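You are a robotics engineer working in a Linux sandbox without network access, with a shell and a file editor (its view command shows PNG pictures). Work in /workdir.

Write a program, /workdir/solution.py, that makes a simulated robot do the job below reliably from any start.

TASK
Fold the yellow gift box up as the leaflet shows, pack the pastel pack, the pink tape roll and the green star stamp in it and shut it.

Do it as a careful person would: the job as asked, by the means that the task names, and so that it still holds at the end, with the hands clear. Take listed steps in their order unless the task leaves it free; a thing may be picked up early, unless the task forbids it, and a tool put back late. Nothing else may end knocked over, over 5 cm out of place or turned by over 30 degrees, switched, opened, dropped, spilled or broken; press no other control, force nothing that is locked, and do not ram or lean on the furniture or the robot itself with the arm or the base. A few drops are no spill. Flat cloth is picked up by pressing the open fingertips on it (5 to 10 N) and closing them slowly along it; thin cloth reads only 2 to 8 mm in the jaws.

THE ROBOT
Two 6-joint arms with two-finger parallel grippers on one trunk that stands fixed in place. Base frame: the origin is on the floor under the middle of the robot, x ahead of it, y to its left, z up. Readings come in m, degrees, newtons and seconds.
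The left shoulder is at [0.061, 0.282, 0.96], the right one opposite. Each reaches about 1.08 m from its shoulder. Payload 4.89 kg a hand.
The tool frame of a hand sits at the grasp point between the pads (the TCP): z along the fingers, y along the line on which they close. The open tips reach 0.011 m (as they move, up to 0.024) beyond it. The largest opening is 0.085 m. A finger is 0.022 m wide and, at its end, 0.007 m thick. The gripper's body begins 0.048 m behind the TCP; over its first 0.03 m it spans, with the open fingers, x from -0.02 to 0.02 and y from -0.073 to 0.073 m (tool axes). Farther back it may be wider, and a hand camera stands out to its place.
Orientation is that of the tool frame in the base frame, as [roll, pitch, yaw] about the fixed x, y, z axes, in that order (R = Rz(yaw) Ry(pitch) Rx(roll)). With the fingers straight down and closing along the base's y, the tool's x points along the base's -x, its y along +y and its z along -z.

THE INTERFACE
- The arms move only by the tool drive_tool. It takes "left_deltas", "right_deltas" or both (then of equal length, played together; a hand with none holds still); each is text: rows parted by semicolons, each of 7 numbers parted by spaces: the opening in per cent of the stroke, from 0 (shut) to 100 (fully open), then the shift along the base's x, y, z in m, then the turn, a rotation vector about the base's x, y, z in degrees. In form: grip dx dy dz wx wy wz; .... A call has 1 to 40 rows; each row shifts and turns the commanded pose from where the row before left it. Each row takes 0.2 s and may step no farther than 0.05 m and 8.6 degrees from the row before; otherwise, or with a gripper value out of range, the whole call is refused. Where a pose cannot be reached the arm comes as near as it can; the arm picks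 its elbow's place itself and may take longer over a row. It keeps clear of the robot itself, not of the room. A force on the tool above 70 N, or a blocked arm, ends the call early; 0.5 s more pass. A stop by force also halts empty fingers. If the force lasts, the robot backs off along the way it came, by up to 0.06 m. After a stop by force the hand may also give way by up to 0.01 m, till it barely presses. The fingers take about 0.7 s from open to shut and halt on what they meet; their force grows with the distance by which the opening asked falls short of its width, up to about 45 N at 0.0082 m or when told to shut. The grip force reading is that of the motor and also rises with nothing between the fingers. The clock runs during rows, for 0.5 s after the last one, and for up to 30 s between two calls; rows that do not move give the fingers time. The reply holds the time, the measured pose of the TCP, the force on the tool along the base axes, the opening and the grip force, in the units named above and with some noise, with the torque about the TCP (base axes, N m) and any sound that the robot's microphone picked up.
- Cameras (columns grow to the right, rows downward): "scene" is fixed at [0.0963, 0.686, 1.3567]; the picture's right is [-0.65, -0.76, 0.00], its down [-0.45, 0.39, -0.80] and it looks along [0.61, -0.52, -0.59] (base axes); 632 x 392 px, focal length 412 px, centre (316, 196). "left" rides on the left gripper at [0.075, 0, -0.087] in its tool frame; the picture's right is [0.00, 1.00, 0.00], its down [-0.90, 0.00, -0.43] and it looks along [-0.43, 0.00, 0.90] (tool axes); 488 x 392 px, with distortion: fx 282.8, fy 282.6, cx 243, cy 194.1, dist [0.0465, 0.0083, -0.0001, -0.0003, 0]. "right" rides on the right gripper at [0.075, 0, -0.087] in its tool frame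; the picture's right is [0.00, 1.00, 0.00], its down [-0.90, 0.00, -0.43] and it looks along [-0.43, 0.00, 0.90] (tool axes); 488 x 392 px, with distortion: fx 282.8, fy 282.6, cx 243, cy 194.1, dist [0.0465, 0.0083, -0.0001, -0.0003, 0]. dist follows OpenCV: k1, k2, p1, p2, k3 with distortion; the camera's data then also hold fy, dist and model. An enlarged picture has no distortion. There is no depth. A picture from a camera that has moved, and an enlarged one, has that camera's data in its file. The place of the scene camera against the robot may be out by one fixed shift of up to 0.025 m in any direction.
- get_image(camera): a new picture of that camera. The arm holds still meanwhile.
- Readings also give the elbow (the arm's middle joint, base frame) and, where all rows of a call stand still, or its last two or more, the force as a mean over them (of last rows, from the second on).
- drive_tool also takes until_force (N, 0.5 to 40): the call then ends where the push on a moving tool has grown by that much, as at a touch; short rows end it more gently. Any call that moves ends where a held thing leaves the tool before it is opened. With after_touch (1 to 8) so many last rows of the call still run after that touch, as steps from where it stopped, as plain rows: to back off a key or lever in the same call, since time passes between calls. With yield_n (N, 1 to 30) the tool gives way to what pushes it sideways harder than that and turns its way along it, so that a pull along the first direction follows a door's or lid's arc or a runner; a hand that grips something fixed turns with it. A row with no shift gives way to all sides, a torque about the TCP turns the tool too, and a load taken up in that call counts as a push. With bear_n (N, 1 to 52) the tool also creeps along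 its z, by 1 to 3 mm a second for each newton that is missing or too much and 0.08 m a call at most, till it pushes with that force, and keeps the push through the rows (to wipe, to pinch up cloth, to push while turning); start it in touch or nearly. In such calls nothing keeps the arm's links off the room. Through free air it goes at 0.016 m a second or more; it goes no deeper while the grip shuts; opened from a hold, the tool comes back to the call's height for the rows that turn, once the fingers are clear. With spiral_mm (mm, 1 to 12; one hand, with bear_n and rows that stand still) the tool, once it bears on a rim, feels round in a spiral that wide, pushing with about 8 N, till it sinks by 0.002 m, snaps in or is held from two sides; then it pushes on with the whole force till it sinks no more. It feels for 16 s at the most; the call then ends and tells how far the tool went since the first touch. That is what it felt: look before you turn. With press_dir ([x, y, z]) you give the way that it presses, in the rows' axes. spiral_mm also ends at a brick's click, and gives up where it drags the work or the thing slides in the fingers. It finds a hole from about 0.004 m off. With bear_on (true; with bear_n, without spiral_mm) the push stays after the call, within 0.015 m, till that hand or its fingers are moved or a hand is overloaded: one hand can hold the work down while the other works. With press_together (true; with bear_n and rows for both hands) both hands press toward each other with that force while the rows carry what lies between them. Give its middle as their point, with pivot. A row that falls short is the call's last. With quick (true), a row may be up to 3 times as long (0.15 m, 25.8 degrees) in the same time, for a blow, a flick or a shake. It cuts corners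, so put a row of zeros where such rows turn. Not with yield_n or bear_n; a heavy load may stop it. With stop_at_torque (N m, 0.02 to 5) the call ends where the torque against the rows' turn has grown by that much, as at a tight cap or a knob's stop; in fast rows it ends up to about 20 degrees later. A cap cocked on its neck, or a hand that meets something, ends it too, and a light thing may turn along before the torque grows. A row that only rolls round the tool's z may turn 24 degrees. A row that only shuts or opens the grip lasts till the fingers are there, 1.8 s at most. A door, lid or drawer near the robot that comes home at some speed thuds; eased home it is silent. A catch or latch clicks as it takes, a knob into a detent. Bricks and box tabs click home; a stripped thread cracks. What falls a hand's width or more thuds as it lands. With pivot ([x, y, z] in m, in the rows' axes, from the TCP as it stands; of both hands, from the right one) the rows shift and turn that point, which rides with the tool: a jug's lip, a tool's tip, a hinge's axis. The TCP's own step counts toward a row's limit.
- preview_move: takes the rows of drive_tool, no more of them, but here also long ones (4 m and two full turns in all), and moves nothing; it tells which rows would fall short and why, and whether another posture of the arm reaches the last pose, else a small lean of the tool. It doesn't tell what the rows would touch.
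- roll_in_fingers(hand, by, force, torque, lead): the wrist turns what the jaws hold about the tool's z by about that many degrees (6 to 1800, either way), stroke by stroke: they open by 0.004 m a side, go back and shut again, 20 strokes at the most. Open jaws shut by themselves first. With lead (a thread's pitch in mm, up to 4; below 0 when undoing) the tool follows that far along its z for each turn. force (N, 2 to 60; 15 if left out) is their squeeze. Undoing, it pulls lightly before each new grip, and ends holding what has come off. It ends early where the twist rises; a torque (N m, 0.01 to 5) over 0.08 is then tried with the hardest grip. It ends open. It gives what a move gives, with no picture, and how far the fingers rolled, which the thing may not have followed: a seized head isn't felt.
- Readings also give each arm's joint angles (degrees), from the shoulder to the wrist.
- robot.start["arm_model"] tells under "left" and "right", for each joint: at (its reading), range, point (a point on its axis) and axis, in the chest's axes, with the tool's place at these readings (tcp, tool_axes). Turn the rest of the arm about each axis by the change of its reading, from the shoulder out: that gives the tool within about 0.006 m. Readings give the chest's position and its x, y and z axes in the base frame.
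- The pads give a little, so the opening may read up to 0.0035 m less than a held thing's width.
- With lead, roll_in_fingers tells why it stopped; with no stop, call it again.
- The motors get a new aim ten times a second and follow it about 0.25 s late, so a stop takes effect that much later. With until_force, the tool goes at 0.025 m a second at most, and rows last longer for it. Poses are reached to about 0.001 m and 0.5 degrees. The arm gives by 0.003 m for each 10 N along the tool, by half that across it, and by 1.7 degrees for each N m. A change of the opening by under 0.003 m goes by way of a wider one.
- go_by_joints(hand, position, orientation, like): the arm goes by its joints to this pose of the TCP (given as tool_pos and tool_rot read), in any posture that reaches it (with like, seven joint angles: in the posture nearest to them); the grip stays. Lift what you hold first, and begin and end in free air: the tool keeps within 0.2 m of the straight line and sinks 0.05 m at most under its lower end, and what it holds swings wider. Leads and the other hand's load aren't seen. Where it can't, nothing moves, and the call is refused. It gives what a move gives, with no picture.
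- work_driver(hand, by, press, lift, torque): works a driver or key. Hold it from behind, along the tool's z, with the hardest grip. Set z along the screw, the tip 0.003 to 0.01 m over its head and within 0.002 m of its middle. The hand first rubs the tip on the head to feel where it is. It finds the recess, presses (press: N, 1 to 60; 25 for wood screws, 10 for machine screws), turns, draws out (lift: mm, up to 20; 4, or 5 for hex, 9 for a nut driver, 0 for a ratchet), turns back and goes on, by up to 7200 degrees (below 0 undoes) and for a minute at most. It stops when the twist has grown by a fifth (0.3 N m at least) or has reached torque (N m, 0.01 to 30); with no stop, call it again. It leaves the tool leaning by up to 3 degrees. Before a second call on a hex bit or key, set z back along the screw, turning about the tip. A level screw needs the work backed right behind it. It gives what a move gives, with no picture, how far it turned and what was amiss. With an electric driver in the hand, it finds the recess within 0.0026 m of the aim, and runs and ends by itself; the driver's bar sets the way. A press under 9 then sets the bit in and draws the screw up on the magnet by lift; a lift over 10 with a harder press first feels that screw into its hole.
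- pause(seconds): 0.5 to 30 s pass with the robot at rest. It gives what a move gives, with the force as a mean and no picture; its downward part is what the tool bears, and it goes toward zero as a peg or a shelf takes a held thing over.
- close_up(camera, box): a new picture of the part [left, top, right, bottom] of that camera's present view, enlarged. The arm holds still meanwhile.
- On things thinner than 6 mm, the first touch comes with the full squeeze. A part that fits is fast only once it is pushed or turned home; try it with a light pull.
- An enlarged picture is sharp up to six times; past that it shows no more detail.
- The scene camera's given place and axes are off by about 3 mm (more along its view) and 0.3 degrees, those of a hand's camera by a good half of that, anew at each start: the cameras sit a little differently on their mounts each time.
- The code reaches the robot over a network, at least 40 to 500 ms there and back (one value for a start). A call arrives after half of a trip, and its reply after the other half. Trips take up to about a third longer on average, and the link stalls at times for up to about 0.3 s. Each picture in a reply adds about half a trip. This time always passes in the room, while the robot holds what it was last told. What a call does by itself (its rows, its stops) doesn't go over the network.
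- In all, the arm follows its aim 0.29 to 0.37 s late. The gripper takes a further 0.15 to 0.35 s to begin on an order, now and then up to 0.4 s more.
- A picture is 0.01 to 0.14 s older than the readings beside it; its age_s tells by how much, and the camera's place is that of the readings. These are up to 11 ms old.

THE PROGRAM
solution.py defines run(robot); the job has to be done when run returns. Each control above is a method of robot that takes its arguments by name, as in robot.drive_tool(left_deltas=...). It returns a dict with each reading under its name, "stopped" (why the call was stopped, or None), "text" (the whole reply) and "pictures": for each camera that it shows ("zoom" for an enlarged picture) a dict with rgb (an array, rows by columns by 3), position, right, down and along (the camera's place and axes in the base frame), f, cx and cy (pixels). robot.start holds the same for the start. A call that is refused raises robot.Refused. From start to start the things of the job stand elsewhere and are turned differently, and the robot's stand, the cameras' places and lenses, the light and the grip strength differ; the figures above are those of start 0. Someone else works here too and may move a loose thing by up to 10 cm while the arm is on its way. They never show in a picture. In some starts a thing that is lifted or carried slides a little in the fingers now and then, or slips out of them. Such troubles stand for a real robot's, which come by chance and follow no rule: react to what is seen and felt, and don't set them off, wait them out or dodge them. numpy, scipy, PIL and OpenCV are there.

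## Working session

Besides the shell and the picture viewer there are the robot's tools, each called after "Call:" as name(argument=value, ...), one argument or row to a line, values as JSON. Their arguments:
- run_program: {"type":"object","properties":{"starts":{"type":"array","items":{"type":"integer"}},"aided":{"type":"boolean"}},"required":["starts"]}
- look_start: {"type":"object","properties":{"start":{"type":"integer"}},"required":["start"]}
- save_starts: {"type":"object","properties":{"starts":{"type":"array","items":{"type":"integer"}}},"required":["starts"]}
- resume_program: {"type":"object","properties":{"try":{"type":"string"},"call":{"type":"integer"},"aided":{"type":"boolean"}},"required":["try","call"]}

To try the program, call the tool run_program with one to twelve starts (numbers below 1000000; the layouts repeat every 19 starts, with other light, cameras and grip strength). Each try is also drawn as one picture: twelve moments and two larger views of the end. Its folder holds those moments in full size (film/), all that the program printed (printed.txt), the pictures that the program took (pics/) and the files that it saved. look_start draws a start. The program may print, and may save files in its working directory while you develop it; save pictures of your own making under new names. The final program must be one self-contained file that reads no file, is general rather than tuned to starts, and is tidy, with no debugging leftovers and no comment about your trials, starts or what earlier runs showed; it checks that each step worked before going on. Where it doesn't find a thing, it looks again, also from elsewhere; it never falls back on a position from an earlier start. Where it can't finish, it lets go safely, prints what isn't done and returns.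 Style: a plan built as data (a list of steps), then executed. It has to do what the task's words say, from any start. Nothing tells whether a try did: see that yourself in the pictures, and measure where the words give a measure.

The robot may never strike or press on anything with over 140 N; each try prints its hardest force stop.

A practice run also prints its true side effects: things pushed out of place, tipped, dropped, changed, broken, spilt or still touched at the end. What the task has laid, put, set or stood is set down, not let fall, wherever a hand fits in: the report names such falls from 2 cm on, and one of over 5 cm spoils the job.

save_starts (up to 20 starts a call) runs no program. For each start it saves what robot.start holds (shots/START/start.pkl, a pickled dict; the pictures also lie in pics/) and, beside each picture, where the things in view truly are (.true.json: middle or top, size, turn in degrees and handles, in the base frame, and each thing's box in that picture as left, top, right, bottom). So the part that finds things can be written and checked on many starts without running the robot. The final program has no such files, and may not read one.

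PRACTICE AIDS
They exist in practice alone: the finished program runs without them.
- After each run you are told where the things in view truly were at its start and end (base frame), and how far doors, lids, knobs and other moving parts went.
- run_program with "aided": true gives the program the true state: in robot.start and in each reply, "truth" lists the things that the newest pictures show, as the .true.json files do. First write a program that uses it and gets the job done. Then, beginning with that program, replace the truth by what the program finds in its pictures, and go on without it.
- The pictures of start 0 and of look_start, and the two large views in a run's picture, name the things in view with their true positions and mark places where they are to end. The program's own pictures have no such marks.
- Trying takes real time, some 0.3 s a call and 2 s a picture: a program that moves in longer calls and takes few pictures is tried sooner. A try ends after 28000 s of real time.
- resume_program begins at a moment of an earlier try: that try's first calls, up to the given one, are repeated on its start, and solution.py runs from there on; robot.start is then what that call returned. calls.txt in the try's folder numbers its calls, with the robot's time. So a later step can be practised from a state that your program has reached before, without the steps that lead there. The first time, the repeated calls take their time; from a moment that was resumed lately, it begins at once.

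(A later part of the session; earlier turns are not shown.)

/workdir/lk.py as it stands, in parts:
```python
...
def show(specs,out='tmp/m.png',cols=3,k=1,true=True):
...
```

```bash
cd /workdir; cat src/d_fold.py
```

```text
# ---------------------------------------------------------------- folding the tray of the box

NEAR_SIDE_HOLD = Hold("right", (15, -45), vec(-0.45, -0.9, 0))
FAR_SIDE_HOLD = Hold("right", (-20, -45))
FRONT_WALL_HOLD = Hold("right", (-55, -130), vec(-0.4, -0.9, 0), 35)
BACK_HOLD = Hold("left", (0, 65), V)
FLOOR_HOLD = Hold("right", (-10, -20), None, 20)
SIDES = {-1: "near", 1: "far"}


def find_blank(job):
    """Find the flat blank roughly in any picture, then from above."""
    arms, guess = job.arms, Frame((750, 170, 740), 0)
    for place in (None, (620, 200, 1080), (700, 0, 1100), (700, 380, 1100)):
        if place:
            job.move(left=[Way(vec(*place), UPRIGHT, 0)])
        for camera in ("left", "scene"):
            picture = Picture(job.robot.get_image(camera=camera)["pictures"][camera])
            fit = fit_box([picture], search_box(picture, job.angles, guess), job.angles, doubt=(100, 100, 20, 30))
            if fit.share > 0.6 and fit.matched > 100:
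                job.box = fit.frame
                job.move(**{hand: [arms.shifted(hand, gap=0)] for hand in HANDS})
                return
    raise Trouble("the blank is not to be seen")


def measure_blank(job):
    job.hold(NEAR_SIDE_HOLD, 40, U * 7)
    job.calibrate("left", VIEWS["left"], 100)
    job.first_place = job.box


def crank(job, hand, hinge, out, length, rot, to=40, dwell=0):
    """Lift a flat flap: the fingertip presses on its edge and carries it round by friction.

    It ends on the table just outside the edge, which the crease now keeps in the air, or did so before.
    """
    force, spot = 14, (-PAD_HALF_WIDTH * np.sign(out @ rot[:, 0]), 0)
    at = lambda radius, z, step=45: job.box.way(hinge + out * radius + UP * z, rot, spot=spot, step=step)
    arc = lambda radius, angle: at(radius * cos(angle), AXIS + radius * sin(angle))
    radius = length - force * GIVE[0] - 2
    job.move(**{hand: [job.rise(hand), at(length + 7, CLEAR), at(length + 7, 10)]
                + [at(length + 7, -2.5, 5)] * 2 + [at(radius, -2.5, 4)] * 3})
    for _ in range(4):
        missing = force - job.felt(hand) @ out
        if missing < 1.5:
            break
        radius -= missing * GIVE[0] + 1
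        job.move(**{hand: [at(radius, -2.5, 4)] * 3})
    if job.felt(hand) @ out < force / 2:
        job.move(**{hand: [at(length + 8, 2, 8)]})
        return
    moved = (job.box.from_base(job.arms.tip(hand, spot)) - hinge) @ out - length
    job.box = Frame(job.box.to_base(out * moved), job.box.yaw)
    job.move(**{hand: [arc(radius - moved, angle) for angle in [*sweep(0, to, 300 / length), *[to] * (2 + 5 * dwell)]]})
    job.move(**{hand: [arc(length + 8, to + 2), arc(length + 14, to / 2), at(length + 8, 2)]})


def raise_side(job, side):
    """Raise a side wall and bend it over so far that it springs back to upright."""
    out, length, peak, spot = U * side, 51, 158, (PAD_HALF_WIDTH * side, 0)
    job.hold(FAR_SIDE_HOLD if side > 0 else NEAR_SIDE_HOLD, 40, -7 * out)

    def behind(angle, step=45):
        along, outside = out * cos(angle) + UP * sin(angle), out * sin(angle) - UP * cos(angle)
        point = vec(101.5 * side, 68, AXIS) + outside * AXIS
        if angle < 90:
            point += along * length - UP * 9 - out * np.interp(angle, (35, 80), (6, 0))
        else:
            point += along * (length - 9)
        return job.box.way(point, UPRIGHT, spot=spot, step=step)

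    crank(job, "left", vec(101.5 * side, 25 if side < 0 else 0, 0), out, length, UPRIGHT)
    job.move(left=[job.box.way((160.5 * side, 68, 2), UPRIGHT, spot=spot), behind(11, 5)]
             + [behind(angle) for angle in sweep(11, peak, 8)])
    job.robot.pause(seconds=6)
    back = [behind(angle) for angle in sweep(peak, 79, 8)]
    job.move(left=back + [back[-1]._replace(pos=back[-1].pos + job.box.axes @ out * 8)])
    job.angles.update({SIDES[side] + " front ear": -30, SIDES[side] + " back ear": -30})


def slide_box(job, hand, grip, rot, route):
    """Slide the box, pinched at `grip`, through these frames."""
    job.move(**{hand: [frame.way(grip, rot, job.arms.opening(hand), step=15)._replace(gap=0) for frame in route]})
    job.box = route[-1]


def draw_near(job):
    """Pinch the near side and slide the box square, nearer and to the left, where both hands can get round it."""
    x, y, z = job.first_place.origin
    grip, rot, target = vec(-102, 30, 22), aim(-UP, V), Frame((min(x - 45, 715), max(y + 40, 180), z), 0)
    job.go_to_view("right", *VIEWS["right"][1])
    job.look()
    job.move(left=[job.box.way(grip + UP * 80, rot, 40), job.box.way(grip, rot, 40, step=25)])
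    job.move(left=[job.arms.shifted("left", gap=0)])
    require(1 < job.arms.opening("left") < 6, "the fingers missed the side wall")
    slide_box(job, "left", grip, rot, [Frame(job.box.to_base(V * 25), job.box.yaw), target])
    job.move(left=[job.arms.shifted("left", gap=30)])
    job.move(left=[job.rise("left")])
    job.look()
    require(apart(job.box, target) < 35, "the box did not come along")
    job.calibrate("right", VIEWS["right"], 0.01)


def fold_ear(job, side, end):
    """Swing an ear in round its upright crease. side: -1 near, 1 far; end: -1 front, 1 back."""
    if end > 0:
        hold, rot, peak = FAR_SIDE_HOLD, UPRIGHT, 161
    elif side > 0:
        hold, rot, peak = FRONT_WALL_HOLD, aim(-UP, V), 158
    else:
        toward = job.homeward("right", (-100, -100))
        hold, rot, peak = BACK_HOLD, aim(leaning(toward, 10), toward), 160
    job.hold(hold, 18)
    hand, ways = OTHER[hold.hand], []
    for angle in [-52, *sweep(-52, peak, 14)]:
        along = V * end * cos(angle) - U * side * sin(angle)
        outside = U * side * cos(angle) + V * end * sin(angle)
        height = np.interp(angle, (-20, 90, 130), (16, 30, 20))
        ways.append(job.against(vec(102.5 * side, 93.5 * end, height) + along * 38, outside, rot))
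    above = lambda way: way._replace(pos=way.pos + UP * 60)
    job.move(**{hand: [job.rise(hand, 82), above(ways[0])] + ways + ways[-1:] * 18})
    job.move(**{hand: ways[-2:-8:-1] + [above(ways[-7])]})
    if end < 0:  # Bending the ears leans the side out, so it is pushed upright again.
        at = lambda u, z, step=45: job.against(vec(u * side, -60, z), U * side, rot, step)
        job.move(**{hand: [at(118, 80), at(118, 38)] + [at(99, 38, 5)] * 3 + [at(112, 38, 5), at(112, 80)]})


ACROSS = aim(leaning(-U, 20), -U)


def raise_front(job):
    """Raise the front wall against the ears, and crease its top by pushing the inner wall on over them."""
    job.hold(BACK_HOLD, 38, V * -7)
    crank(job, "right", vec(0, -147.5, 0), -V, 56.5, aim(-UP, -V), to=45, dwell=1)
    job.move(right=[job.box.way((0, v, z), ACROSS, step=step) for v, z, step in (
        (-226, 4, 45), (-208, 4, 6), (-202, 16, 6), (-190, 36, 8), (-165, 64, 12), (-140, 80, 12), (-118, 86, 12))])
    ways = []
    for angle in sweep(0, 112, 8):
        wall = np.interp(angle, (30, 80), (93, 87))
        along, outside = UP * cos(angle) + V * sin(angle), UP * sin(angle) - V * cos(angle)
        hinge = vec(0, -96.5 - 51 * cos(wall), AXIS + 51 * sin(wall) + np.interp(angle, (90, 112), (0, 2.5)))
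        ways.append(job.against(hinge + along * 42, outside, turn(U, min(angle / 4, 15)) @ ACROSS))
    job.move(right=ways)
    job.robot.pause(seconds=4)
    job.move(right=[job.arms.shifted("right", job.box.axes @ vec(0, -30, 45), step=15),
                    job.arms.shifted("right", job.box.axes @ vec(0, -80, 70))])


def roll_inner_wall(job):
    """Roll the inner wall down over the ears between the fingers, and press its tabs into their slots."""
    def straddle(v, z, tilt, gap, step=45):
        return job.box.way((0, v, z), turn(U, tilt) @ ACROSS, gap, (PAD_HALF_WIDTH, -gap / 2), step)

    job.hold(BACK_HOLD, 38, V * -7)
    wall = -98.5
    job.move(right=[straddle(-185, 100, 50, 85)] * 3
             + [straddle(-145, 45, 50, 85, 20), straddle(-135, 36, 50, 85, 10), straddle(wall, 45, 50, 85, 8)])
    job.move(right=[straddle(wall, z, tilt, gap, 4) for z, tilt, gap in (
        (45, 50, 46), (44, 30, 46), (38, 12, 46), (26, 8, 42), (18, 0, 36), (12, -6, 32)) for _ in range(2)])
    for tilt in (-4, 9, -5, 9, -5, 9, -5):  # The tabs drag on the floor; rocking the pinch walks them home.
        gap = np.clip(job.arms.opening("right") - 6, 10, 24)
        job.move(right=[straddle(wall + 0.5, 12, tilt, gap, 4)._replace(gap=0)] * 6)
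        if tilt < 0 and job.arms.opening("right") < 11.5:
            break
    require(6 < job.arms.opening("right") < 14, "the inner wall did not come down")
    job.move(right=[straddle(wall + 0.5, 11, -12, 10, 4)._replace(gap=0)] * 3)
    job.box = Frame(job.box.to_base(V * (job.box.from_base(job.arms.tip("right"))[1] + 93)), job.box.yaw)
    job.move(right=[job.arms.shifted("right", gap=30)] * 3)
    at = lambda z, step=45: job.box.way((0, -88.5, z), aim(leaning(-U, 10), -U), step=step)
    job.move(right=[job.rise("right", 75)] + [at(75)] * 3 + [at(60)] + [at(43, 3)] * 3 + [at(75)])
    require(job.arms.clicks >= 2, "the tabs did not click home")


FRONT_GRIP = vec(0, -93, 18)


def pinch_front(job):
    job.move(right=[job.rise("right", 75)] + [job.box.way(FRONT_GRIP + UP * 57, ACROSS, 35)] * 3
             + [job.box.way(FRONT_GRIP, ACROSS, 35, step=20)]
             + [job.box.way(FRONT_GRIP, ACROSS, 12)._replace(gap=0)] * 2)
    job.move(right=[job.arms.shifted("right")])
    require(6 < job.arms.opening("right") < 15, "the fingers missed the front wall")


def turn_box(job):
    """Pinch the front wall and turn the lid toward the left arm; the pinch stays to hold the box."""
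    x, y, z = job.box.origin
    target = Frame((x, min(y, max(job.first_place.origin[1] - 68, 180)), z), 13)
    pinch_front(job)
    job.go_to_view("left", *VIEWS["left"][0])
    slide_box(job, "right", FRONT_GRIP, ACROSS, [Frame(job.box.origin + (target.origin - job.box.origin) * part,
                                                       job.box.yaw + (target.yaw - job.box.yaw) * part)
                                                 for part in sweep(0, 1, 0.125)])
    job.look()
    require(apart(job.box, target) < 35, "the box did not come along")


# ---------------------------------------------------------------- folding the lid

def lid_frame(wall, lid):
    """The lid's hinge, the direction along the lid and the normal of its inner face."""
    slope = wall + lid
    return (vec(0, 96.5 + 51 * cos(wall), AXIS + 51 * sin(wall)),
            V * cos(slope) + UP * sin(slope), UP * cos(slope) - V * sin(slope))


def from_behind(lean):
    return aim(leaning(V, lean), -U)


def raise_back(job):
    """Tip the box to get a finger under the lid's end, and sweep lid and back wall up. They stay a third up."""
    polar = lambda radius, angle: vec(0, 96.5 + radius * cos(angle), AXIS + radius * sin(angle))
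    if job.arms.opening("right") < 6 or job.arms.command["right"].gap:
        pinch_front(job)
    level = job.arms.command["right"]
    edge, tilt = job.box.to_base(vec(0, -98, 0)), turn(job.box.axes @ U, 9)
    job.move(left=[job.box.way((0, 410, 200), from_behind(55)), job.box.way((0, 410, 16), from_behind(55))])
    job.move(right=[Way(edge + tilt @ (level.pos - edge), tilt @ level.rot, 0, 3)])
    job.move(left=[job.box.way((0, 356, 16), from_behind(55), step=15)])
    job.move(right=[level._replace(step=3)])
    ways = [job.box.way(polar(np.interp(angle, (10, 100), (258, 240)), angle),
                        from_behind(np.interp(angle, (40, 100), (55, 35))), step=30) for angle in sweep(4, 104, 7)]
    job.move(left=ways + ways[-1:] * 20)
    job.move(left=ways[:8:-1] + [job.box.way(polar(310, 68), from_behind(40), step=15)])
    job.move(right=[job.arms.shifted("right", gap=30)] * 3 + [job.rise("right", 90)._replace(gap=30)])


def fold_wing(job, side):
    """Pinch a wing and roll it in, then squeeze it down on the lid so far that it springs back to upright."""
    job.hold(FLOOR_HOLD, 40)
    hinge, along, inward = lid_frame(33, 4)

    def at(angle, outward, off, gap, height, tilt=0.15, step=45):
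        """The hand along the crease, rolled by `angle`, its fingertips `outward` and `off` the rolled plane."""
        out, normal = U * side * cos(angle) + inward * sin(angle), inward * cos(angle) - U * side * sin(angle)
        point = hinge + U * side * 97 + along * height + out * (outward + tilt * (height - 146)) + normal * off
        return job.box.way(point, aim(-along - tilt * out, -side * out), gap, step=step)

    pinching = lambda angle: at(angle, 26, 0, 3, 148)._replace(gap=0)
    flat = lambda outward, off, gap, height, step=45: at(0, outward, off, gap, height, 0.25, step)
    again = job.angles[SIDES[side] + " wing"] > 45
    if not again:
        job.move(left=[job.rise("left", 230), at(0, 26, 60, 85, 200), at(0, 26, 0, 85, 185)])
        job.move(left=[at(0, 26, 0, 85, 148, step=15), pinching(0)])
        job.move(left=[pinching(0)])
        require(1 < job.arms.opening("left") < 6, "the fingers missed the wing")
        job.move(left=[pinching(angle) for angle in [*sweep(0, 128, 8), *[128] * 4, *sweep(128, 72, 8)]])
        job.move(left=[at(72, 26, 0, 30, 148)] * 3 + [at(72, 60, 0, 30, 152), flat(46, 9, 36, 150)])
    else:
        job.move(left=[job.rise("left", 230), flat(46, 80, 36, 150), flat(46, 9, 36, 150)])
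    job.move(left=[flat(46, 9, 36, 144), flat(-8, 9, 36, 144, 8), flat(-8, 4, 9, 144)._replace(gap=36)])
    for gap in (9, 6, 3, 0):
        job.move(left=[job.arms.shifted("left", gap=gap)] * 3)
        if job.arms.opening("left") < (8.5 if again else 10.5):
            break
    job.robot.pause(seconds=4)
    job.move(left=[job.arms.shifted("left", gap=36)] * 3)
    job.move(left=[flat(-8, 9, 36, 144), flat(35, 9, 36, 144, 15), flat(35, 70, 36, 150)])


def fold_tuck_flap(job):
    """Pinch the tuck flap and bend it over; the lid sinks a little meanwhile."""
    def at(angle, gap, depth, wall=33, step=45):
        hinge, along, inward = lid_frame(wall, 3)
        out = along * cos(angle) + inward * sin(angle)
        return job.box.way(hinge + along * 182.7 + out * depth, aim(-out, -U), gap, step=step)

    pinching = lambda angle, wall: at(angle, 3, 12, wall)._replace(gap=0)
    job.hold(FLOOR_HOLD, 40)
    job.move(left=[job.rise("left", 230), job.box.way((0, 380, 240), from_behind(50), 85), at(0, 85, 90), at(0, 85, 60)])
    job.move(left=[at(0, 85, 12, step=15), pinching(0, 33)])
    job.move(left=[pinching(0, 33)])
    require(1 < job.arms.opening("left") < 6, "the fingers missed the tuck flap")
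    job.move(left=[pinching(angle, np.interp(angle, (40, 135), (33, 18))) for angle in sweep(0, 135, 8)])
    job.robot.pause(seconds=4)
    job.move(left=[pinching(angle, np.interp(angle, (81, 135), (36, 18))) for angle in sweep(135, 81, 8)])
    job.move(left=[at(81, 25, 12, 36)] * 3 + [at(81, 25, 90, 36)])
    job.angles["back wall"] = 26


def shut_lid(job):
    """Push the lid over from behind. The right fingers, on the front wall, hold the box and guide the flap inside."""
    def on_wall_top(lean, z, step=45, v=0):
        """The fingers' end across the top of the front wall, jutting 4 mm over its inner edge."""
        return job.box.way((0, v - 97.8, 53.7 + z), aim(leaning(-V, lean), -V), spot=(2.7, 0), step=step)

    def on_lid(wall, lid, reach, step=25):
        hinge, along, inward = lid_frame(wall, lid)
        return job.against(hinge + along * reach, -inward, from_behind(np.interp(wall + lid, (60, 110, 170), (55, 42, 40))), step)

    def push(force, *lids):
        return job.move({"until_force": force}, left=[on_lid(92, lid, np.interp(lid, (10, 30, 50, 69), (65, 70, 78, 85)), 10)
                                                      for lid in lids])

    behind = lambda v, z, step=45: job.box.way((0, v, z), from_behind(55), step=step)
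    job.move(left=[job.rise("left", 260), behind(380, 260)])
    job.look("right")
    job.move(right=[on_wall_top(30, 40), on_wall_top(30, 8)] + [on_wall_top(30, -12, 3, 2)] * 3)
    require(job.felt("right")[2] > 10, "the fingers missed the top of the front wall")
    job.move(left=[behind(380, 28), behind(290, 28, 25)])
    job.move(left=[on_lid(wall, np.interp(wall, (20, 92), (0, 10)), np.interp(wall, (20, 92), (152, 172)))
                   for wall in sweep(13, 92, 7)] + [on_lid(92, 10, 65)])
    require(not push(12, 20, 30, 40, 50, 60, 69), "a wing caught on a side wall")
    job.move(right=[on_wall_top(lean, -12, 3) for lean in (24, 18, 12, 6, 0)])
    require(not push(20, 73, 77, 80, 83), "the tuck flap caught on the front wall")
    job.move(right=[on_wall_top(0, 3, 4), on_wall_top(15, 3, 4, -14)])
    push(25, 86, 89, 92, 95)
    job.robot.pause(seconds=5)
    require(job.box.from_base(job.arms.tip("left"))[2] < 57, "the lid did not go down")
    job.move(right=[job.rise("right")], left=[job.rise("left")])
```

```bash
cd /workdir; cat src/e_pack.py; cat b.py; cat last.sh; cat lk.py
```

```text
# ---------------------------------------------------------------- packing

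WALL_HEIGHT = 54
TRAY_FLOOR = 6
REACH = 915  # of upright fingers from the shoulder; each degree that the wrist leans homeward adds about 3.3 mm

# Places of the right fingertips (x, y, height over the table) from which its camera sees the things.
SURVEY = [(700, -200, 260), (760, -20, 220), (760, -380, 220), (560, -120, 220)]

Grasp = namedtuple("Grasp", "point rot lean width gap")


def clearance(points, frame, size):
    """How far points stay outside a block that stands on a frame's origin."""
    beyond = abs(frame.from_base(points) - UP * size[2] / 2) - vec(*size) / 2
    return np.min(np.linalg.norm(np.maximum(beyond, 0), axis=1) + np.minimum(beyond.max(1), 0))


def hand_points(way):
    """Points on the outside of the open fingers and their links."""
    tip = tip_depth(way.gap)
    return way.pos + np.array([(x * half, y * (way.gap / 2 + thick), tip - back) for x in (-1, 0, 1) for y in (-1, 1)
                               for half, thick, back in ((11, 0, 0), (11, 7, 0), (11, 13, 10), (11, 13, 22), (15, 20, 36),
                                                         (19, 30, 50))]) @ way.rot.T


def in_box(job, point):
    return np.all(abs(job.box.from_base(point)[:2]) < (101, 96))


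def obstacles(job, thing):
    """The blocks that the hand has to keep off when it takes a thing."""
    blocks = [(seen.frame, seen.size) for other, seen in job.things.items() if other != thing.name]
    part = lambda u, v, size: (Frame(job.box.to_base((u, v, 0)), job.box.yaw), (*size, WALL_HEIGHT))
    if in_box(job, job.things[thing.name].frame.origin):
        return blocks + [part(150 * side, 0, (100, 300)) for side in (-1, 1)] + [part(0, -138, (300, 100))] + [
            part(93 * side, 142, (100, 100)) for side in (-1, 1)]
    return blocks + [part(0, 0, (206, 196))]


def choose_grasp(job, thing):
    """The way to take a thing that leaves the fingers most room and is within reach."""
    seen = job.things[thing.name]
    home = (SHOULDERS["right"] - seen.frame.origin) * (1, 1, 0)
    length, width, height = seen.size
    if thing.round and height < width:
        choices = [(yaw, width) for yaw in range(0, 360, 15)]
    else:
        choices = [(0, width), (180, width)] + [(yaw, length) for yaw in (90, 270) if length < 60 and not thing.round]
    graded = []
    for yaw, across in choices:
        toward = turn(UP, seen.frame.yaw + yaw) @ U
        facing, short = toward @ unit(home), np.linalg.norm(home) - REACH
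        lean = np.clip(short / (3.3 * max(facing, 0.01)), 22, 35) if facing > 0.3 else 22
        for spare in (18, 10):
            grasp = Grasp(seen.frame.origin, aim(leaning(toward, lean), toward), lean, across, across + spare)
            points = hand_points(grasp_way(grasp, grasp.point, grasp.gap))
            room = min(clearance(points, *block) for block in obstacles(job, thing))
            graded.append((min(room, 6) + 3 * facing + spare / 4 - across / 20 - 50 * (facing < -0.5)
                           - max(0, short - 3.3 * lean * facing) / 3, grasp))
    return max(graded, key=lambda choice: choice[0])[1]


def grasp_way(grasp, point, gap, rot=None, step=45):
    """The waypoint with the pads' middles beside a thing on `point`, and their lower corners at its level."""
    rot = grasp.rot if rot is None else rot
    return Way(point + UP * PAD_HALF_WIDTH * sin(grasp.lean) - rot[:, 2] * tip_depth(gap)
               + rot[:, 2] * (1, 1, 0) * 5, rot, gap, step)


def see_things(job, wanted):
    """Note the things that the right camera sees now; tells whether the wanted one is among them."""
    picture, found = job.picture("right"), False
    for thing in THINGS:
        seen = sight(picture, thing, job.box.origin[2] + TRAY_FLOOR - 1)
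        if seen and in_box(job, seen.frame.origin):
            seen = sight(picture, thing, job.box.origin[2] + CARD)
        if seen:
            job.things[thing.name] = seen
            found = found or thing is wanted
    return found


def find_thing(job, thing):
    level = job.box.origin[2]
    places = [Way(vec(x, y, level + z + 24), UPRIGHT, STROKE) for x, y, z in SURVEY]
    places += [job.box.way(point, aim(-UP, camera_side), STROKE) for point, camera_side in (((-20, -60, 170), -V), ((-40, 20, 170), -U))]
    if thing.name in job.things:
        near = job.things[thing.name].frame.origin
        places.sort(key=lambda place: np.linalg.norm((place.pos - near)[:2]))
    for place in places:
        job.move(right=[job.rise("right"), place])
        if see_things(job, thing):
            return
    raise Trouble(f"the {thing.name} is not to be seen")


def pick(job, thing):
    """Take a thing, with the fingers feeling for what it lies on."""
    for _ in range(4):
        grasp = choose_grasp(job, thing)
        job.move(right=[job.rise("right"), grasp_way(grasp, grasp.point + UP * 90 - grasp.rot[:, 2] * (30, 30, 0), STROKE)])
        if not see_things(job, thing):
            find_thing(job, thing)
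        elif np.linalg.norm(job.things[thing.name].frame.origin - grasp.point) < 25:
            break
    grasp, height = choose_grasp(job, thing), job.things[thing.name].size[2]
    at = lambda z, gap, step=45: grasp_way(grasp, grasp.point + UP * z, gap, step=step)
    job.move(right=[at(75, grasp.gap)] * 2 + [at(max(height + 8, 60 * in_box(job, grasp.point)), grasp.gap, 25)])
    touched = job.move({"until_force": 4}, right=[at(-10, grasp.gap, 5)])
    floor = (job.arms.pose("right")[0] - at(0, grasp.gap).pos)[2]
    require(touched and floor < 8, f"the fingers did not get down beside the {thing.name}")
    job.move(right=[at(floor + 1.5, grasp.width)._replace(gap=None)] * 2)
    job.move(right=[job.arms.shifted("right", gap=0)])
    require(abs(job.arms.opening("right") - grasp.width) < 7, f"the fingers missed the {thing.name}")
    return grasp


def set_down(job, grasp, point, rot):
    """Lower what the right hand holds till it rests, and let go; tells how far above `point` that was."""
    goal = grasp_way(grasp, point, grasp.width, rot, 5)._replace(gap=0)
    for force in (4, 14):  # The harder push levels a thing that has tipped in the fingers.
        job.move({"until_force": force}, right=[goal._replace(pos=goal.pos - UP * 8)])
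        above = (job.arms.pose("right")[0] - goal.pos)[2]
        if above < 6:
            break
    job.move(right=[job.arms.shifted("right", gap=grasp.width + 11)] * 2)
    job.move(right=[job.rise("right", 80)._replace(step=20)])
    return above


def is_packed(job, thing):
    """Whether the thing was last seen on the box's floor, clear of where the wings and the tuck flap come down."""
    seen = job.things[thing.name]
    corners = job.box.from_base(seen.frame.to_base(dict(resting_shapes(thing))[seen.size]))
    return np.all(corners.min(0)[:2] > (-88, -80)) and np.all(corners.max(0) < (88, 88, 48))


def pack(job, thing, spot):
    """Carry a thing over the front wall and set it down on a spot of the box's floor."""
    job.go_to_view("left", (-40, 330, 260), -U)
    find_thing(job, thing)
    grasp = pick(job, thing)
    rot, floor = job.box.axes @ aim(leaning(-U, grasp.lean), -U), job.box.to_base((*spot, CARD))
    level = job.box.origin[2]
    at = lambda point, z, rot: grasp_way(grasp, vec(*point[:2], level + z), grasp.width, rot, 25)._replace(gap=0)
    route = [at(grasp.point, WALL_HEIGHT + 14, None), at(floor, WALL_HEIGHT + 14, rot)]
    if not in_box(job, grasp.point):
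        before = job.box.to_base((-20, -200, 0))
        route = [at(grasp.point, 40, None), at(before, 40, rot), at(before, WALL_HEIGHT + 14, rot), route[1]]
    lost = job.move({"carrying": True}, right=route)
    require(not lost and job.arms.opening("right") > grasp.width - 10, f"the {thing.name} slipped out of the fingers")
    set_down(job, grasp, floor, rot)
    job.things[thing.name] = Sighting(Frame(floor, job.box.yaw), job.things[thing.name].size, 0)
    find_thing(job, thing)
    require(is_packed(job, thing), f"the {thing.name} does not lie well in the box")
"""b.py first-last [run_no] [extra.py] [once] -> solution.py (dev);  b.py final -> clean solution.py"""
import sys,glob,json,py_compile
src=''.join(open(f).read() for f in sorted(glob.glob('src/*.py')))
if sys.argv[1]!='final':
    src+=open('dev.py').read(); a,b=map(int,sys.argv[1].split('-')); st,n0=None,0
    for x in sys.argv[2:]:
        if x.endswith('.py'): src+='\n'+open(x).read()
        elif x!='once':
            d=glob.glob('runs/%03d_*%s'%(int(x.split(':')[0]),'start'+x.split(':')[1] if ':' in x else ''))[0]; st=json.load(open(d+'/states.json'))[str(a)]; n0=st['n']; print('resume',d[5:],n0)
    src+=f'\ndef run(robot): devrun(robot,{a},{b},{st},{n0},{"once" not in sys.argv})\n'
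open('solution.py','w').write(src); py_compile.compile('solution.py',doraise=True)
#!/bin/bash
# last.sh run[:start] first-last [regex]
r=${1%%:*}; st=${1#*:}; [ "$st" = "$1" ] && st='*'
d=$(ls -d /workdir/runs/$(printf %03d $r)_start$st | tail -1); a=${2%-*}; b=${2#*-}
awk -v a=$a -v b=$b '/^== /{s=$2} s>=a&&s<=b' $d/log.txt | cut -c1-170 | grep -E "${3:-.}"
"""helpers over logged looks: looks(run) -> list of dict(n,cam,T,angles,box,mount,step,fn)"""
from vt import *
import os
TN=lambda n:n[16:].replace('left','near').replace('right','far').replace('lid wing','wing').replace('lid front flap','tuck flap').replace('lid flap','tuck flap')
def rundir(r):
    r=str(r); a,*b=r.split(':'); return glob.glob('/workdir/runs/%03d_start%s'%(int(a),b[0] if b else '*'))[0]
def looks(r):
    d=rundir(r); L=json.load(open(d+'/looks.json')); fs=sorted(glob.glob(d+'/pics/*.png')); fs=fs[len(fs)-len(L):]
    for l,f in zip(L,fs): l['fn']=f; assert l['cam'] in f,(l['cam'],f)
    return L
def tbox(T):
    b=T.get('yellow gift box')
    if not b: return None
    c=np.array(b['centre'])*1e3; yaw=b['yaw']
    ax=[np.array(t['pivot'])*1e3 for n,t in T.items() if n.endswith('box back wall') or n.endswith('box front wall')]
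    if len(ax)==2:
        d=ax[0]-ax[1]; y2=(np.degrees(np.arctan2(-d[0],d[1]))+90)%180-90; yaw=np.clip(y2,yaw-.5,yaw+.5)
    return Frame((c[0],c[1],740),yaw)
def tangles(l): return {**l['angles'],**{TN(n):t['now'] for n,t in l['T'].items() if 'now' in t and n.startswith('yellow gift')}}
def pic(l): return Picture(loadpic(l['fn']),np.array(l['mount']))
def show(specs,out='tmp/m.png',cols=3,k=1,true=True):
    ims=[]
    for r,n in specs:
        l=min(looks(r),key=lambda l:abs(l['n']-n)); f=tbox(l['T'])
        im=draw(pic(l),f,tangles(l),k) if f and true else cv2.resize(pic(l).rgb[:,:,::-1],None,fx=k,fy=k)
        cv2.putText(im,'%s #%d'%(r,l['n']),(4,14),0,.5,(255,255,255),1); ims.append(im)
    while len(ims)%cols: ims.append(ims[0]*0)
    cv2.imwrite(out,np.vstack([np.hstack(ims[i:i+cols]) for i in range(0,len(ims),cols)]))
```

```bash
cd /workdir; cat dev.py; cat dry.py; ls runs | tail -20; ./last.sh 46:8 19-19
```

```text
import time, json, pickle, base64
np.set_printoptions(precision=1, suppress=True, linewidth=170)
_print=print; SUMS=[]
def print(*a):
    t=' '.join(str(x) for x in a); open('log.txt','a').write(t+'\n')
    if t.startswith('Trouble'): SUMS.append(t[11:95].replace('the ',''))
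    if t.startswith(('SUMMARY','Traceback')) or 'Error' in t: _print(t)
def sq(*a): return ' '.join(' '.join(str(x) for x in a).split()).replace('[ ','[').replace(' ]',']').replace('. ',' ').replace('.]',']')
class Spy:
    def __init__(s, robot): s.r=robot; s.start=robot.start; s.Refused=robot.Refused; s.job=None; s.n=0; s.t0=time.time(); s.T={}; s.log=[]; s.t=0
    def __getattr__(s, name):
        def call(**kw):
            r=getattr(s.r,name)(**kw); s.n+=1; s.t=r.get('t',s.t)
            if name=='get_image':
                s.T={t['name']:t for t in r.get('truth') or []}; j=s.job
                s.log.append(dict(n=s.n,cam=kw['camera'],T=s.T,angles=dict(j.angles),box=j.box and [*j.box.origin,j.box.yaw],mount=list(j.mounts.get(kw['camera'],np.zeros(6))),step=s.step))
                json.dump(s.log,open('looks.json','w'),default=float)
            if name=='drive_tool' and s.job.box is not None:
                big=any(np.linalg.norm(r[h+'_contact_force'])>2.5 for h in HANDS if h+'_deltas' in kw)
                a=s.job.arms; a.reading=r; b=s.job.box; out=' #%d t%.0f'%(s.n,r['t'])
                for h in HANDS:
                    if h+'_deltas' in kw or np.linalg.norm(a.force(h))>60:
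                        out+=' %s%s F%s w%.1f'%(h[0],b.from_base(a.tip(h)),np.round(a.force(h)@b.axes),a.opening(h))
                extra=[l[:200] if 'as much as was asked' not in l else 'TOUCH' for l in r['text'].split('\n') if not l.startswith(('left_','right_','t:','chest','left joints','right joints','stops so far'))]
                if big or extra or 'until_force' in kw or (a.opening('left')>a.command['left'].gap+1.5 and 'left_deltas' in kw) or (a.opening('right')>a.command['right'].gap+1.5 and 'right_deltas' in kw): print(sq(out,*extra))
            return r
        return call
SEEN={}
TN=lambda n:n[16:].replace('left','near').replace('right','far').replace('lid wing','wing').replace('lid front flap','tuck flap')
SHORT=lambda n:''.join(w[0] for w in n.split())+('g' if 'wing' in n else '')
def truth_box(T):
    b=T.get('yellow gift box')
    if not b: return None
    c=np.array(b['centre'])*1e3; yaw=b['yaw']
    ax=[np.array(t['pivot'])*1e3 for n,t in T.items() if n.endswith('box back wall') or n.endswith('box front wall')]
    if len(ax)==2:
        d=ax[0]-ax[1]; y2=(np.degrees(np.arctan2(-d[0],d[1]))+90)%180-90; yaw=np.clip(y2,yaw-.5,yaw+.5)
    return Frame((c[0],c[1],740),yaw)
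def report(job,say,creases=()):
    T=job.robot.T; f=truth_box(T)
    print(sq('  >',say,'#%d'%job.robot.n,'' if f is None else 'err%s %+.1f'%(f.from_base(job.box.origin),job.box.yaw-f.yaw),*['%s~%.0f'%(SHORT(n),job.angles[n]) for n in creases],'|',
        ' '.join('%s=%.0f'%(SHORT(TN(n)),t['now']) for n,t in sorted(T.items()) if 'now' in t and (TN(n) in creases or abs(t['now']-SEEN.get(n,0))>1.5) and not SEEN.update({n:t['now']}))))
def instrument():
    global fit_box,see_things
    _look,_cal,_fit,_see=Job.look,Job.calibrate,fit_box,see_things; F=[]
    def fit(*a,**k): F.append(_fit(*a,**k)); return F[-1]
    def look(job,hand='left',creases=()):
        F.clear(); b=job.box
        try: _look(job,hand,creases)
        finally: report(job,'look %s moved%.1f '%(hand[0],apart(b,job.box))+' '.join(dict.fromkeys('%d/%.2f'%(f.matched,f.share) for f in F)),creases)
    def cal(job,h,*a): _cal(job,h,*a); report(job,'cal %s %s %.2f'%(job.mounts[h][:3],np.round(job.mounts[h][3:],2).tolist(),F[-1].share))
    def see(job,w):
        old=dict(job.things); r=_see(job,w); T=job.robot.T; out=[]
        for n,s in job.things.items():
            if s is not old.get(n):
                t=T.get(n); out.append('%s %.2f%s'%(n.split()[-1],s.score,'' if s.size in [t.size for t in THINGS] else ' SIDE')+(sq('',np.round(s.frame.origin[:2]-np.array(t['centre'][:2])*1e3),'%+.0f'%((s.frame.yaw-t['yaw'])%180-90)*('tape' not in n)) if t else sq('',np.round(s.frame.origin[:2]))))
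        print('  > see #%d'%job.robot.n,r,'; '.join(out)); return r
    Job.look,Job.calibrate,fit_box,see_things=look,cal,fit,see
def drystubs(robot):
    global require,see_things
    T={t['name']:t for t in robot.start['truth']}
    class Big:
        def __matmul__(s,o): return 99
        def __lt__(s,o): return False
        def __getitem__(s,o): return 99
    def look(job,hand='left',creases=()): job.go_to_view(hand,*VIEWS[hand][0])
    def cal(job,h,views,d):
        for v in views: job.go_to_view(h,*v)
        if h=='left': job.box=truth_box(T)
    def see(job,w):
        for t in THINGS:
            if t.name not in job.things and t.name in T: job.things[t.name]=Sighting(Frame((*(np.array(T[t.name]['centre'][:2])*1e3),745),T[t.name]['yaw']+90),t.size,1)
        return True
    require=lambda *a:None; see_things=see; Job.felt=lambda *a:Big(); Job.firm=lambda *a:None; Job.look=look; Job.calibrate=cal
    def fb(job): job.box=truth_box(T); job.move(**{h:[job.arms.shifted(h,gap=0)] for h in HANDS})
    PLAN[0]=PLAN[0]._replace(action=fb)
def state(job):
    fr=lambda v:v and [list(map(float,v.origin)),v.yaw]
    return dict(cmd={h:[np.round(c.pos,2).tolist(),np.round(rotvec(c.rot),3).tolist(),round(float(c.gap),1)] for h,c in job.arms.command.items()},
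        box=fr(job.box),first=fr(job.first_place),angles={k:float(v) for k,v in job.angles.items()},mount=job.mounts['left'].tolist(),mountr=job.mounts['right'].tolist(),clicks=job.arms.clicks,
        holding={h:[k for k,v in globals().items() if v is o and k.endswith('HOLD')][0] for h,o in job.holding.items()},things={k:[fr(s.frame),s.size] for k,s in job.things.items()})
def devrun(robot,first,last,st=None,n0=0,retry=True):
    dry=getattr(robot,'is_dry',0) is True
    if dry: drystubs(robot); spy=robot; robot.n=0
    else: spy=Spy(robot); spy.n=n0; instrument()
    job=Job(spy); spy.job=job
    if st:
        for h,(p,r,g) in st['cmd'].items(): job.arms.command[h]=Way(np.array(p),Rotation.from_rotvec(np.radians(r)).as_matrix(),g)
        job.box=Frame(*st['box']); job.first_place=st['first'] and Frame(*st['first']); job.angles=st['angles']; job.mounts={'left':np.array(st['mount']),'right':np.array(st.get('mountr',[0.]*6))}; job.arms.clicks=st.get('clicks',0)
        job.holding={h:globals()[k] for h,k in st['holding'].items()}; job.things={k:Sighting(Frame(*f),tuple(s),1) for k,(f,s) in st['things'].items()}
    S={}; i=first; tr=Counter()
    while i<min(last+1,len(PLAN)):
        step=PLAN[i]; spy.step=i; S.setdefault(i,dict(n=spy.n,**state(job)))
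        if dry: robot.stage='%d %s'%(i,step.name.replace('the ','')[:16])
        else: print('== %d %s #%d t%.0f'%(i,step.name,spy.n,spy.t)); json.dump(S,open('states.json','w'))
        if not retry: job.let_go=lambda:None
        try: ok=carry_out(job,step)
        except Exception:
            import traceback; print(traceback.format_exc()[-700:]); break
        if ok: i+=1; continue
        tr[i]+=1
        if not retry or tr[i]==min(TRIES,3+(15<i<19)*2): SUMS.append('GAVE UP'); break
        i-=step.back
    else: S[i]=dict(n=spy.n,**state(job))
    if not dry:
        json.dump(S,open('states.json','w'))
        if i==len(PLAN): spy.pause(seconds=20); spy.get_image(camera='scene'); report(job,'end',('lid','back wall'))
        print('SUMMARY t%.0f rt%.0f'%(spy.t,time.time()-spy.t0),SUMS)
import sys,pickle,json,numpy as np,importlib.util
from scipy.spatial.transform import Rotation as Rot
from kin import *
class Dry:
    is_dry=True
    class Refused(Exception): pass
    def __init__(s,n,box=None):
        s.start=pickle.load(open(f'shots/{n}/start.pkl','rb')); s.A=arms(n); s.q={h:s.A[h].at.copy() for h in s.A}
        T={t['name']:t for c in ('scene','left','right') for t in json.load(open(f'shots/{n}/pics/000_{c}.true.json'))['things']}
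        if box: T={k:v for k,v in T.items() if 'pivot' not in v}; T['yellow gift box'].update(centre=[box[0]/1e3,box[1]/1e3,.741],yaw=box[2])
        s.start['truth']=list(T.values()); s.p={h:s.A[h].fk(s.q[h])[:2] for h in s.A}; s.g={h:100 for h in s.A}; s.t=0; s.stat={}; s.stage=''
    def pause(s,seconds): s.stat[s.stage]['t']+=seconds
    def drive_tool(s,left_deltas=None,right_deltas=None,**kw):
        rows={h:[np.array(r.split(),float) for r in d.split(';')] for h,d in (('left',left_deltas),('right',right_deltas)) if d}
        st=s.stat.setdefault(s.stage,dict(gap=999,el=999,w2=999,fail=0,t=0))
        for k in range(len(list(rows.values())[0])):
            for h in rows:
                r=rows[h][k]; assert np.linalg.norm(r[1:4])<=.05; p,R=s.p[h]; s.p[h]=(p+r[1:4]*1e3,Rot.from_rotvec(np.radians(r[4:])).as_matrix()@R); s.g[h]=r[0]
                s.q[h],ok=s.A[h].ik(*s.p[h],s.q[h],40)
                if not ok: st['fail']+=1; st['why']=(h,np.round(s.q[h]).tolist())
                st['el']=min(st['el'],s.q[h][2]); st['w2']=min(st['w2'],abs(s.q[h][4]),170-abs(s.q[h][4]))
            g,w=gap(*[capsules(s.A[h],s.q[h],s.g[h]) for h in s.A],True)
            if g<st['gap']: st['gap']=g; st['pair']=tuple(map(int,w))
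            st['t']+=.2
        st['t']+=1.2
        r=dict(s.start,stopped=None,text='')
        for h in s.A:
            r[h+'_tool_pos']=s.p[h][0]/1e3; r[h+'_tool_rot']=Rot.from_matrix(s.p[h][1]).as_euler('xyz',degrees=True); r[h+'_gripper_width']=s.g[h]*.00085
            r[h+'_joint angles']=np.insert(s.q[h],2,0)
        return r
if __name__=='__main__':
    sp=importlib.util.spec_from_file_location('sol','solution.py'); m=importlib.util.module_from_spec(sp); sp.loader.exec_module(m)
    cases=[(int(a),None) for a in sys.argv[1:]] or [(n,None) for n in (0,1,5,7,8,9,12,16)]+[(1,(835,290,-15)),(8,(835,50,20)),(8,(680,50,25))]
    R={}
    for n,b in cases:
        d=Dry(n,b); m.run(d)
        for k,v in d.stat.items(): R.setdefault(k,[]).append(v)
    print(' '*19,*['%-8s'%(n if not b else 'x') for n,b in cases])
    for k,vs in R.items():
        w=min(vs,key=lambda v:v['gap'])
        print('%-19s'%k,*['%3.0f/%-3.0f%s'%(v['gap'],v['el'],'!' if v['fail'] else ' ') for v in vs],w.get('pair'),'w2 %.0f t %.0f'%(min(v['w2'] for v in vs),vs[0]['t']),*[v['why'] for v in vs if v['fail']][:1])
037_start0
038_start0
039_start0
040_start0
041_start0
042_start0
043_start5
044_start0
045_start1
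045_start12
045_start3
045_start8
046_start1
046_start12
046_start16
046_start17
046_start3
046_start7
046_start8
046_start9
== 19 shut the lid #241 t618
> look r moved6.6 144/0.83 143/0.82 #244 err[0.3 -4.6 -0.1] +0.4 | nwg=95 fwg=97
#245 t632 r[0.1 -94.3 51.6] F[-5 -2 18] w0.2
#248 t645 l[0.2 15.5 84.5] F[1 1 1] w0.0
#249 t647 r[1.4 -95.5 53.4] F[-7 -5 22] w0.2
#250 t649 l[0.5 13 75.9] F[-1 3 4] w0.0 TOUCH
#251 t650 r[2 -94.9 53.4] F[-1 -2 22] w0.2
Trouble in 'shut the lid': the tuck flap caught on the front wall
#252 t652 l[0.3 12.9 76.1] F[0 3 4] w0.0
#255 t656 r[2 -94.7 53.4] F[-2 -2 22] w0.2
> look r moved5.8 147/0.59 150/0.60 149/0.73 151/0.73 99/0.77 100/0.76 99/0.79 #261 err[0.4 0.3 -0.1] -0.0 bw~46 l~92 | bw=76 iw=89 nbe=90 l=57 wt=90
== 19 shut the lid #261 t666
> look r moved1.1 117/0.51 95/0.78 91/0.72 #266 err[0.3 0.6 -0.1] +0.3 | l=42
#267 t682 r[-0.2 -93.2 54.7] F[-7 -2 24] w0.2
#270 t696 l[-0.1 19.5 85.3] F[0 1 2] w0.0 TOUCH
#271 t698 r[0.9 -93.9 54.3] F[-3 -2 22] w0.2
Trouble in 'shut the lid': a wing caught on a side wall
#272 t699 l[-0.4 20 85.4] F[2 2 2] w0.0
#275 t704 r[1.1 -94 54.3] F[-2 -2 22] w0.2
> look r moved2.1 148/0.59 147/0.80 60/0.61 80/0.68 59/0.65 59/0.63 #281 err[0.4 -0.6 -0.1] -0.9 bw~46 l~92 | bw=70 l=56
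== 19 shut the lid #281 t714
> look r moved0.0 121/0.53 121/0.52 66/0.58 65/0.61 #286 err[0.4 -0.6 -0.1] -0.9 | l=43
Trouble in 'shut the lid': the box is not to be seen
> look r moved3.7 194/0.70 194/0.69 147/0.80 #294 err[0.7 -3.7 -0.1] -0.7 bw~40 l~52 | l=43
SUMMARY t738 rt1354 ["'roll inner wall over': a hand fell short of its pose", "'raise front wall': stopped in row 14 (left hand): force on tool passed ", "'shut lid': tuc
```

```bash
cd /workdir; ./last.sh 46:16 19-19; ./last.sh 46:12 19-19
```

```text
== 19 shut the lid #224 t572
> look r moved2.5 149/0.88 #227 err[-0.6 -0.5 0] +0.4 | nwg=98 fwg=97
#228 t586 r[0.2 -93.4 53.9] F[-2 -2 19] w0.0
#231 t600 l[-0.4 18.2 85.1] F[-0 7 5] w0.3
#232 t602 r[0.6 -94 53.5] F[-5 -5 21] w0.0
#233 t604 l[-0.3 12.5 72] F[-1 0 1] w0.3 TOUCH
#234 t605 r[1.8 -95 53.4] F[1 -1 22] w0.0
Trouble in 'shut the lid': the tuck flap caught on the front wall
#238 t611 r[1.8 -95 53.4] F[-1 -1 23] w0.0
> look r moved1.6 153/0.60 152/0.58 176/0.80 178/0.80 #242 err[0 -1.2 0] +0.1 bw~76 l~55 | bw=75 iw=89 nbe=89 l=57 fbe=89 wt=90
== 19 shut the lid #242 t617
> look r moved1.7 122/0.58 121/0.57 113/0.91 #246 err[-0.6 -2 0] +0.4 | l=47
#247 t631 r[0.1 -93.9 53.1] F[-6 -2 21] w0.0
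#250 t643 l[0 73.9 118.2] F[1 2 -0] w0.3 TOUCH
#251 t644 r[1.3 -94.6 52.8] F[-5 -6 20] w0.0
Trouble in 'shut the lid': a wing caught on a side wall
#255 t650 r[1.4 -94.3 52.7] F[-6 -6 19] w0.0
> look r moved2.2 178/0.72 155/0.86 154/0.86 #259 err[-0.5 -1.1 0] -0.6 bw~46 l~54 | bw=51 nbe=92 l=48 fbe=90
== 19 shut the lid #259 t656
> look r moved0.4 157/0.87 #261 err[-0.3 -0.8 0] -0.6 |
#262 t666 r[0.5 -93 53.9] F[-6 -4 25] w0.0
#265 t677 l[0.6 71.4 117] F[1 -0 0] w0.3 TOUCH
#266 t678 r[1.4 -93.5 53.8] F[-3 -3 22] w0.0
Trouble in 'shut the lid': a wing caught on a side wall
#270 t684 r[1.6 -93.4 53.7] F[-3 -3 23] w0.0
> look r moved0.7 180/0.72 193/0.73 154/0.85 154/0.84 #274 err[-0.7 -0.7 0] -0.6 bw~51 l~49 | bw=52 l=48
SUMMARY t690 rt1275 ["'fold near wing in': near wing stands at 58 degrees", "'shut lid': tuck flap caught on front wall", "'shut lid': a wing caught on a side wall", "'sh
== 19 shut the lid #197 t522
> look r moved3.4 155/0.88 #200 err[1 -2.5 -0] +0.2 | nwg=89 fwg=100
#201 t535 r[-0.1 -93.4 53.1] F[-5 -1 21] w0.0
#204 t549 l[0.7 16 85.2] F[-1 5 6] w0.0
#205 t551 r[0.5 -94.8 53.5] F[-2 -4 22] w0.0
#206 t553 l[0.1 10.6 66.4] F[-1 3 6] w0.0
#208 t557 l[0.6 9 53.4] F[-4 -1 15] w0.0
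> look r moved1.4 198/0.79 200/0.81 164/0.80 163/0.80 #212 err[1.2 -1.5 -0] +0.1 bw~85 l~95 | bw=88 iw=90 l=92 lf=88 fbe=90 wt=89
> end #214 err[1.2 -1.5 -0] -0.2 l~95 bw~85 | bw=88 l=92
SUMMARY t590 rt1023 []
```

```bash
cd /workdir; ls runs/046_start8 runs/046_start8/film; python3 -c "
from lk import *
show([('46:8',244),('46:1',227),('46:12',200),('46:8',261),('46:16',242),('46:16',259)],cols=3)
"; for s in 1 3 7 9 17; do echo start $s; ./last.sh 46:$s 19-19 | cut -c1-130; done
```

```text
runs/046_start8:
calls.txt
film
film.png
log.txt
looks.json
pics
printed.txt
solution.py
states.json

runs/046_start8/film:
00_0s.png
01_29s.png
02_58s.png
03_100s.png
04_132s.png
05_175s.png
06_226s.png
07_283s.png
08_356s.png
09_498s.png
10_623s.png
11_738s.png
start 1
== 19 shut the lid #224 t627
> look r moved5.2 157/0.85 #227 err[0.4 -3.8 0.1] -0.3 | nwg=96 fwg=102
#228 t642 r[0.8 -94.1 52] F[-5 -2 17] w0.4
#231 t656 l[-0.4 17.1 83.9] F[-1 3 3] w0.0
#232 t658 r[2 -95.1 53.2] F[-3 -3 22] w0.4
#233 t660 l[0.2 13.1 73.9] F[0 0 -0] w0.0 TOUCH
#234 t662 r[2.9 -94.9 53.3] F[2 -0 22] w0.4
Trouble in 'shut the lid': the tuck flap caught on the front wall
#238 t668 r[2.8 -94.9 53.3] F[2 -1 22] w0.4
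> look r moved6.2 161/0.61 159/0.60 179/0.77 167/0.78 90/0.71 92/0.72 90/0.73 93/0.75 #244 err[0.7 -0.1 0.1] -0.2 bw~47 l~92 | bw=
== 19 shut the lid #244 t680
> look r moved1.8 131/0.56 131/0.55 83/0.68 77/0.68 #249 err[0.1 -0.7 0.1] +0.2 | l=45
#250 t698 r[1.7 -94.9 53.4] F[-3 -2 21] w0.4
#253 t712 l[-1.5 16.6 84.6] F[-2 4 3] w0.0
#254 t714 r[2.3 -95.1 53.2] F[-4 -3 23] w0.4
#255 t716 l[-1.3 11.6 68.6] F[-2 5 7] w0.0
#257 t720 l[-0.7 8.8 53.2] F[-5 -0 12] w0.0
> look r moved3.5 205/0.80 205/0.81 206/0.81 #261 err[0.7 -4.3 0.1] +0.1 bw~83 l~97 | bw=88 l=92 lf=88 fbe=91 fwg=100
> end #263 err[0.6 -4.3 0.1] -0.3 l~97 bw~83 | bw=88 l=92
SUMMARY t754 rt1336 ["'fold far wing in': far wing stands at 66 degrees", "'shut lid': tuck flap caught on front wall"]
start 3
== 19 shut the lid #198 t548
> look r moved5.0 150/0.84 150/0.83 #201 err[1.5 -3.4 0.2] -0.2 | nwg=88 fwg=101
#202 t562 r[-0.1 -94.5 51.8] F[-1 -2 18] w0.0
#205 t576 l[0.3 15.6 84.4] F[0 1 1] w0.0
#206 t578 r[0.3 -95.5 53.3] F[-4 -3 23] w0.0
#207 t580 l[0.4 12.8 73.8] F[1 1 0] w0.0 TOUCH
#208 t581 r[1.2 -94.5 53.1] F[-3 -3 21] w0.0
Trouble in 'shut the lid': the tuck flap caught on the front wall
#212 t587 r[1.4 -94.5 53.1] F[-1 -3 21] w0.0
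> look r moved4.3 161/0.61 161/0.62 173/0.80 152/0.75 113/0.86 #218 err[1.2 -0.3 0.2] -0.0 bw~46 l~92 | bw=76 iw=89 l=57 fbe=89 wt
== 19 shut the lid #218 t598
> look r moved1.1 128/0.54 111/0.86 #223 err[0.9 -0.7 0.2] +0.2 | l=44
#224 t616 r[-0.4 -93.4 54.1] F[-4 -2 24] w0.0
#227 t630 l[0.8 17.4 85.4] F[-1 4 4] w0.0
#228 t632 r[0.4 -94.2 53.1] F[-3 -3 23] w0.0
#229 t633 l[0.9 12.9 69.3] F[-2 6 11] w0.0
#231 t638 l[1 9.6 53] F[-3 1 12] w0.0
> look r moved4.5 196/0.79 198/0.79 198/0.80 #235 err[1.6 -3.8 0.2] -0.1 bw~84 l~95 | bw=88 l=92 lf=88 fbe=91
> end #237 err[1.6 -3.8 0.2] -0.3 l~95 bw~84 | bw=88 l=92
SUMMARY t671 rt1200 ["'shut lid': tuck flap caught on front wall"]
start 7
== 19 shut the lid #222 t586
> look r moved4.3 144/0.85 #225 err[-0.8 -1.9 -0.2] -0.7 | fwg=95
#226 t601 r[0.3 -94.4 52.3] F[-4 -2 20] w0.0
#229 t615 l[-1.5 17.4 84.2] F[-0 2 2] w0.0
#230 t617 r[0.8 -95.7 53.6] F[-2 -4 22] w0.0
#231 t619 l[-1 11.8 66.1] F[-0 2 2] w0.0
#233 t623 l[-0.2 10.3 53.5] F[-3 0 15] w0.0
> look r moved1.4 192/0.80 192/0.79 194/0.80 194/0.84 #237 err[-0.4 -2.1 -0.2] -0.3 bw~84 l~95 | bw=88 nbe=92 l=92 lf=88
> end #239 err[-0.4 -2.1 -0.2] -0.3 l~95 bw~84 | bw=88 l=92
SUMMARY t656 rt1208 ["'fold near wing in': near wing stands at 75 degrees"]
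start 9
== 19 shut the lid #259 t643
> look r moved5.3 136/0.76 134/0.75 #262 err[-0 -2.5 -0] +0.7 | nwg=93 fwg=99
#263 t656 r[-0.4 -93.2 53.3] F[-5 -2 20] w0.2
#266 t670 l[0.1 16.7 85.4] F[-1 5 5] w0.1
#267 t671 r[0.4 -94.9 53.5] F[-3 -5 23] w0.2
#268 t673 l[0 11.5 66.2] F[-1 3 5] w0.1
#270 t677 l[0.2 9.6 53.4] F[-2 0 16] w0.1
> look r moved2.2 211/0.81 204/0.77 206/0.82 209/0.80 #274 err[0.1 -2.1 -0] +0.4 bw~86 l~94 | bw=90 iw=91 l=92 lf=88 fbe=90 wt=88
> end #276 err[0.1 -2.1 -0] +0.1 l~94 bw~86 | bw=90 l=92
SUMMARY t709 rt1263 ["'roll inner wall over': a hand fell short of its pose", "'raise front wall': stopped in row 13 (left hand): 
start 17
== 19 shut the lid #198 t531
> look r moved4.9 149/0.83 150/0.83 #201 err[0.7 -4.3 -0.1] +0.0 | nwg=94 fwg=92
#202 t545 r[0.4 -92.7 52.8] F[-5 -2 20] w0.0
#204 t555 l[0.5 87.8 117.2] F[-1 2 1] w0.0
#205 t559 l[0.1 18.4 84.8] F[1 6 5] w0.0
#206 t560 r[1.2 -94.5 53.6] F[-4 -5 23] w0.0
#207 t562 l[0.2 11.7 65.2] F[-1 1 3] w0.0
#209 t566 l[0.4 11 53.4] F[-3 1 15] w0.0
> look r moved1.0 197/0.80 196/0.80 202/0.81 201/0.81 #213 err[0.4 -3.5 -0.1] -0.0 bw~85 l~95 | bw=88 l=92 lf=87 fbe=90 fs=90
> end #215 err[0.4 -3.5 -0.1] -0.5 l~95 bw~85 | bw=88 l=92
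SUMMARY t599 rt1043 []
```

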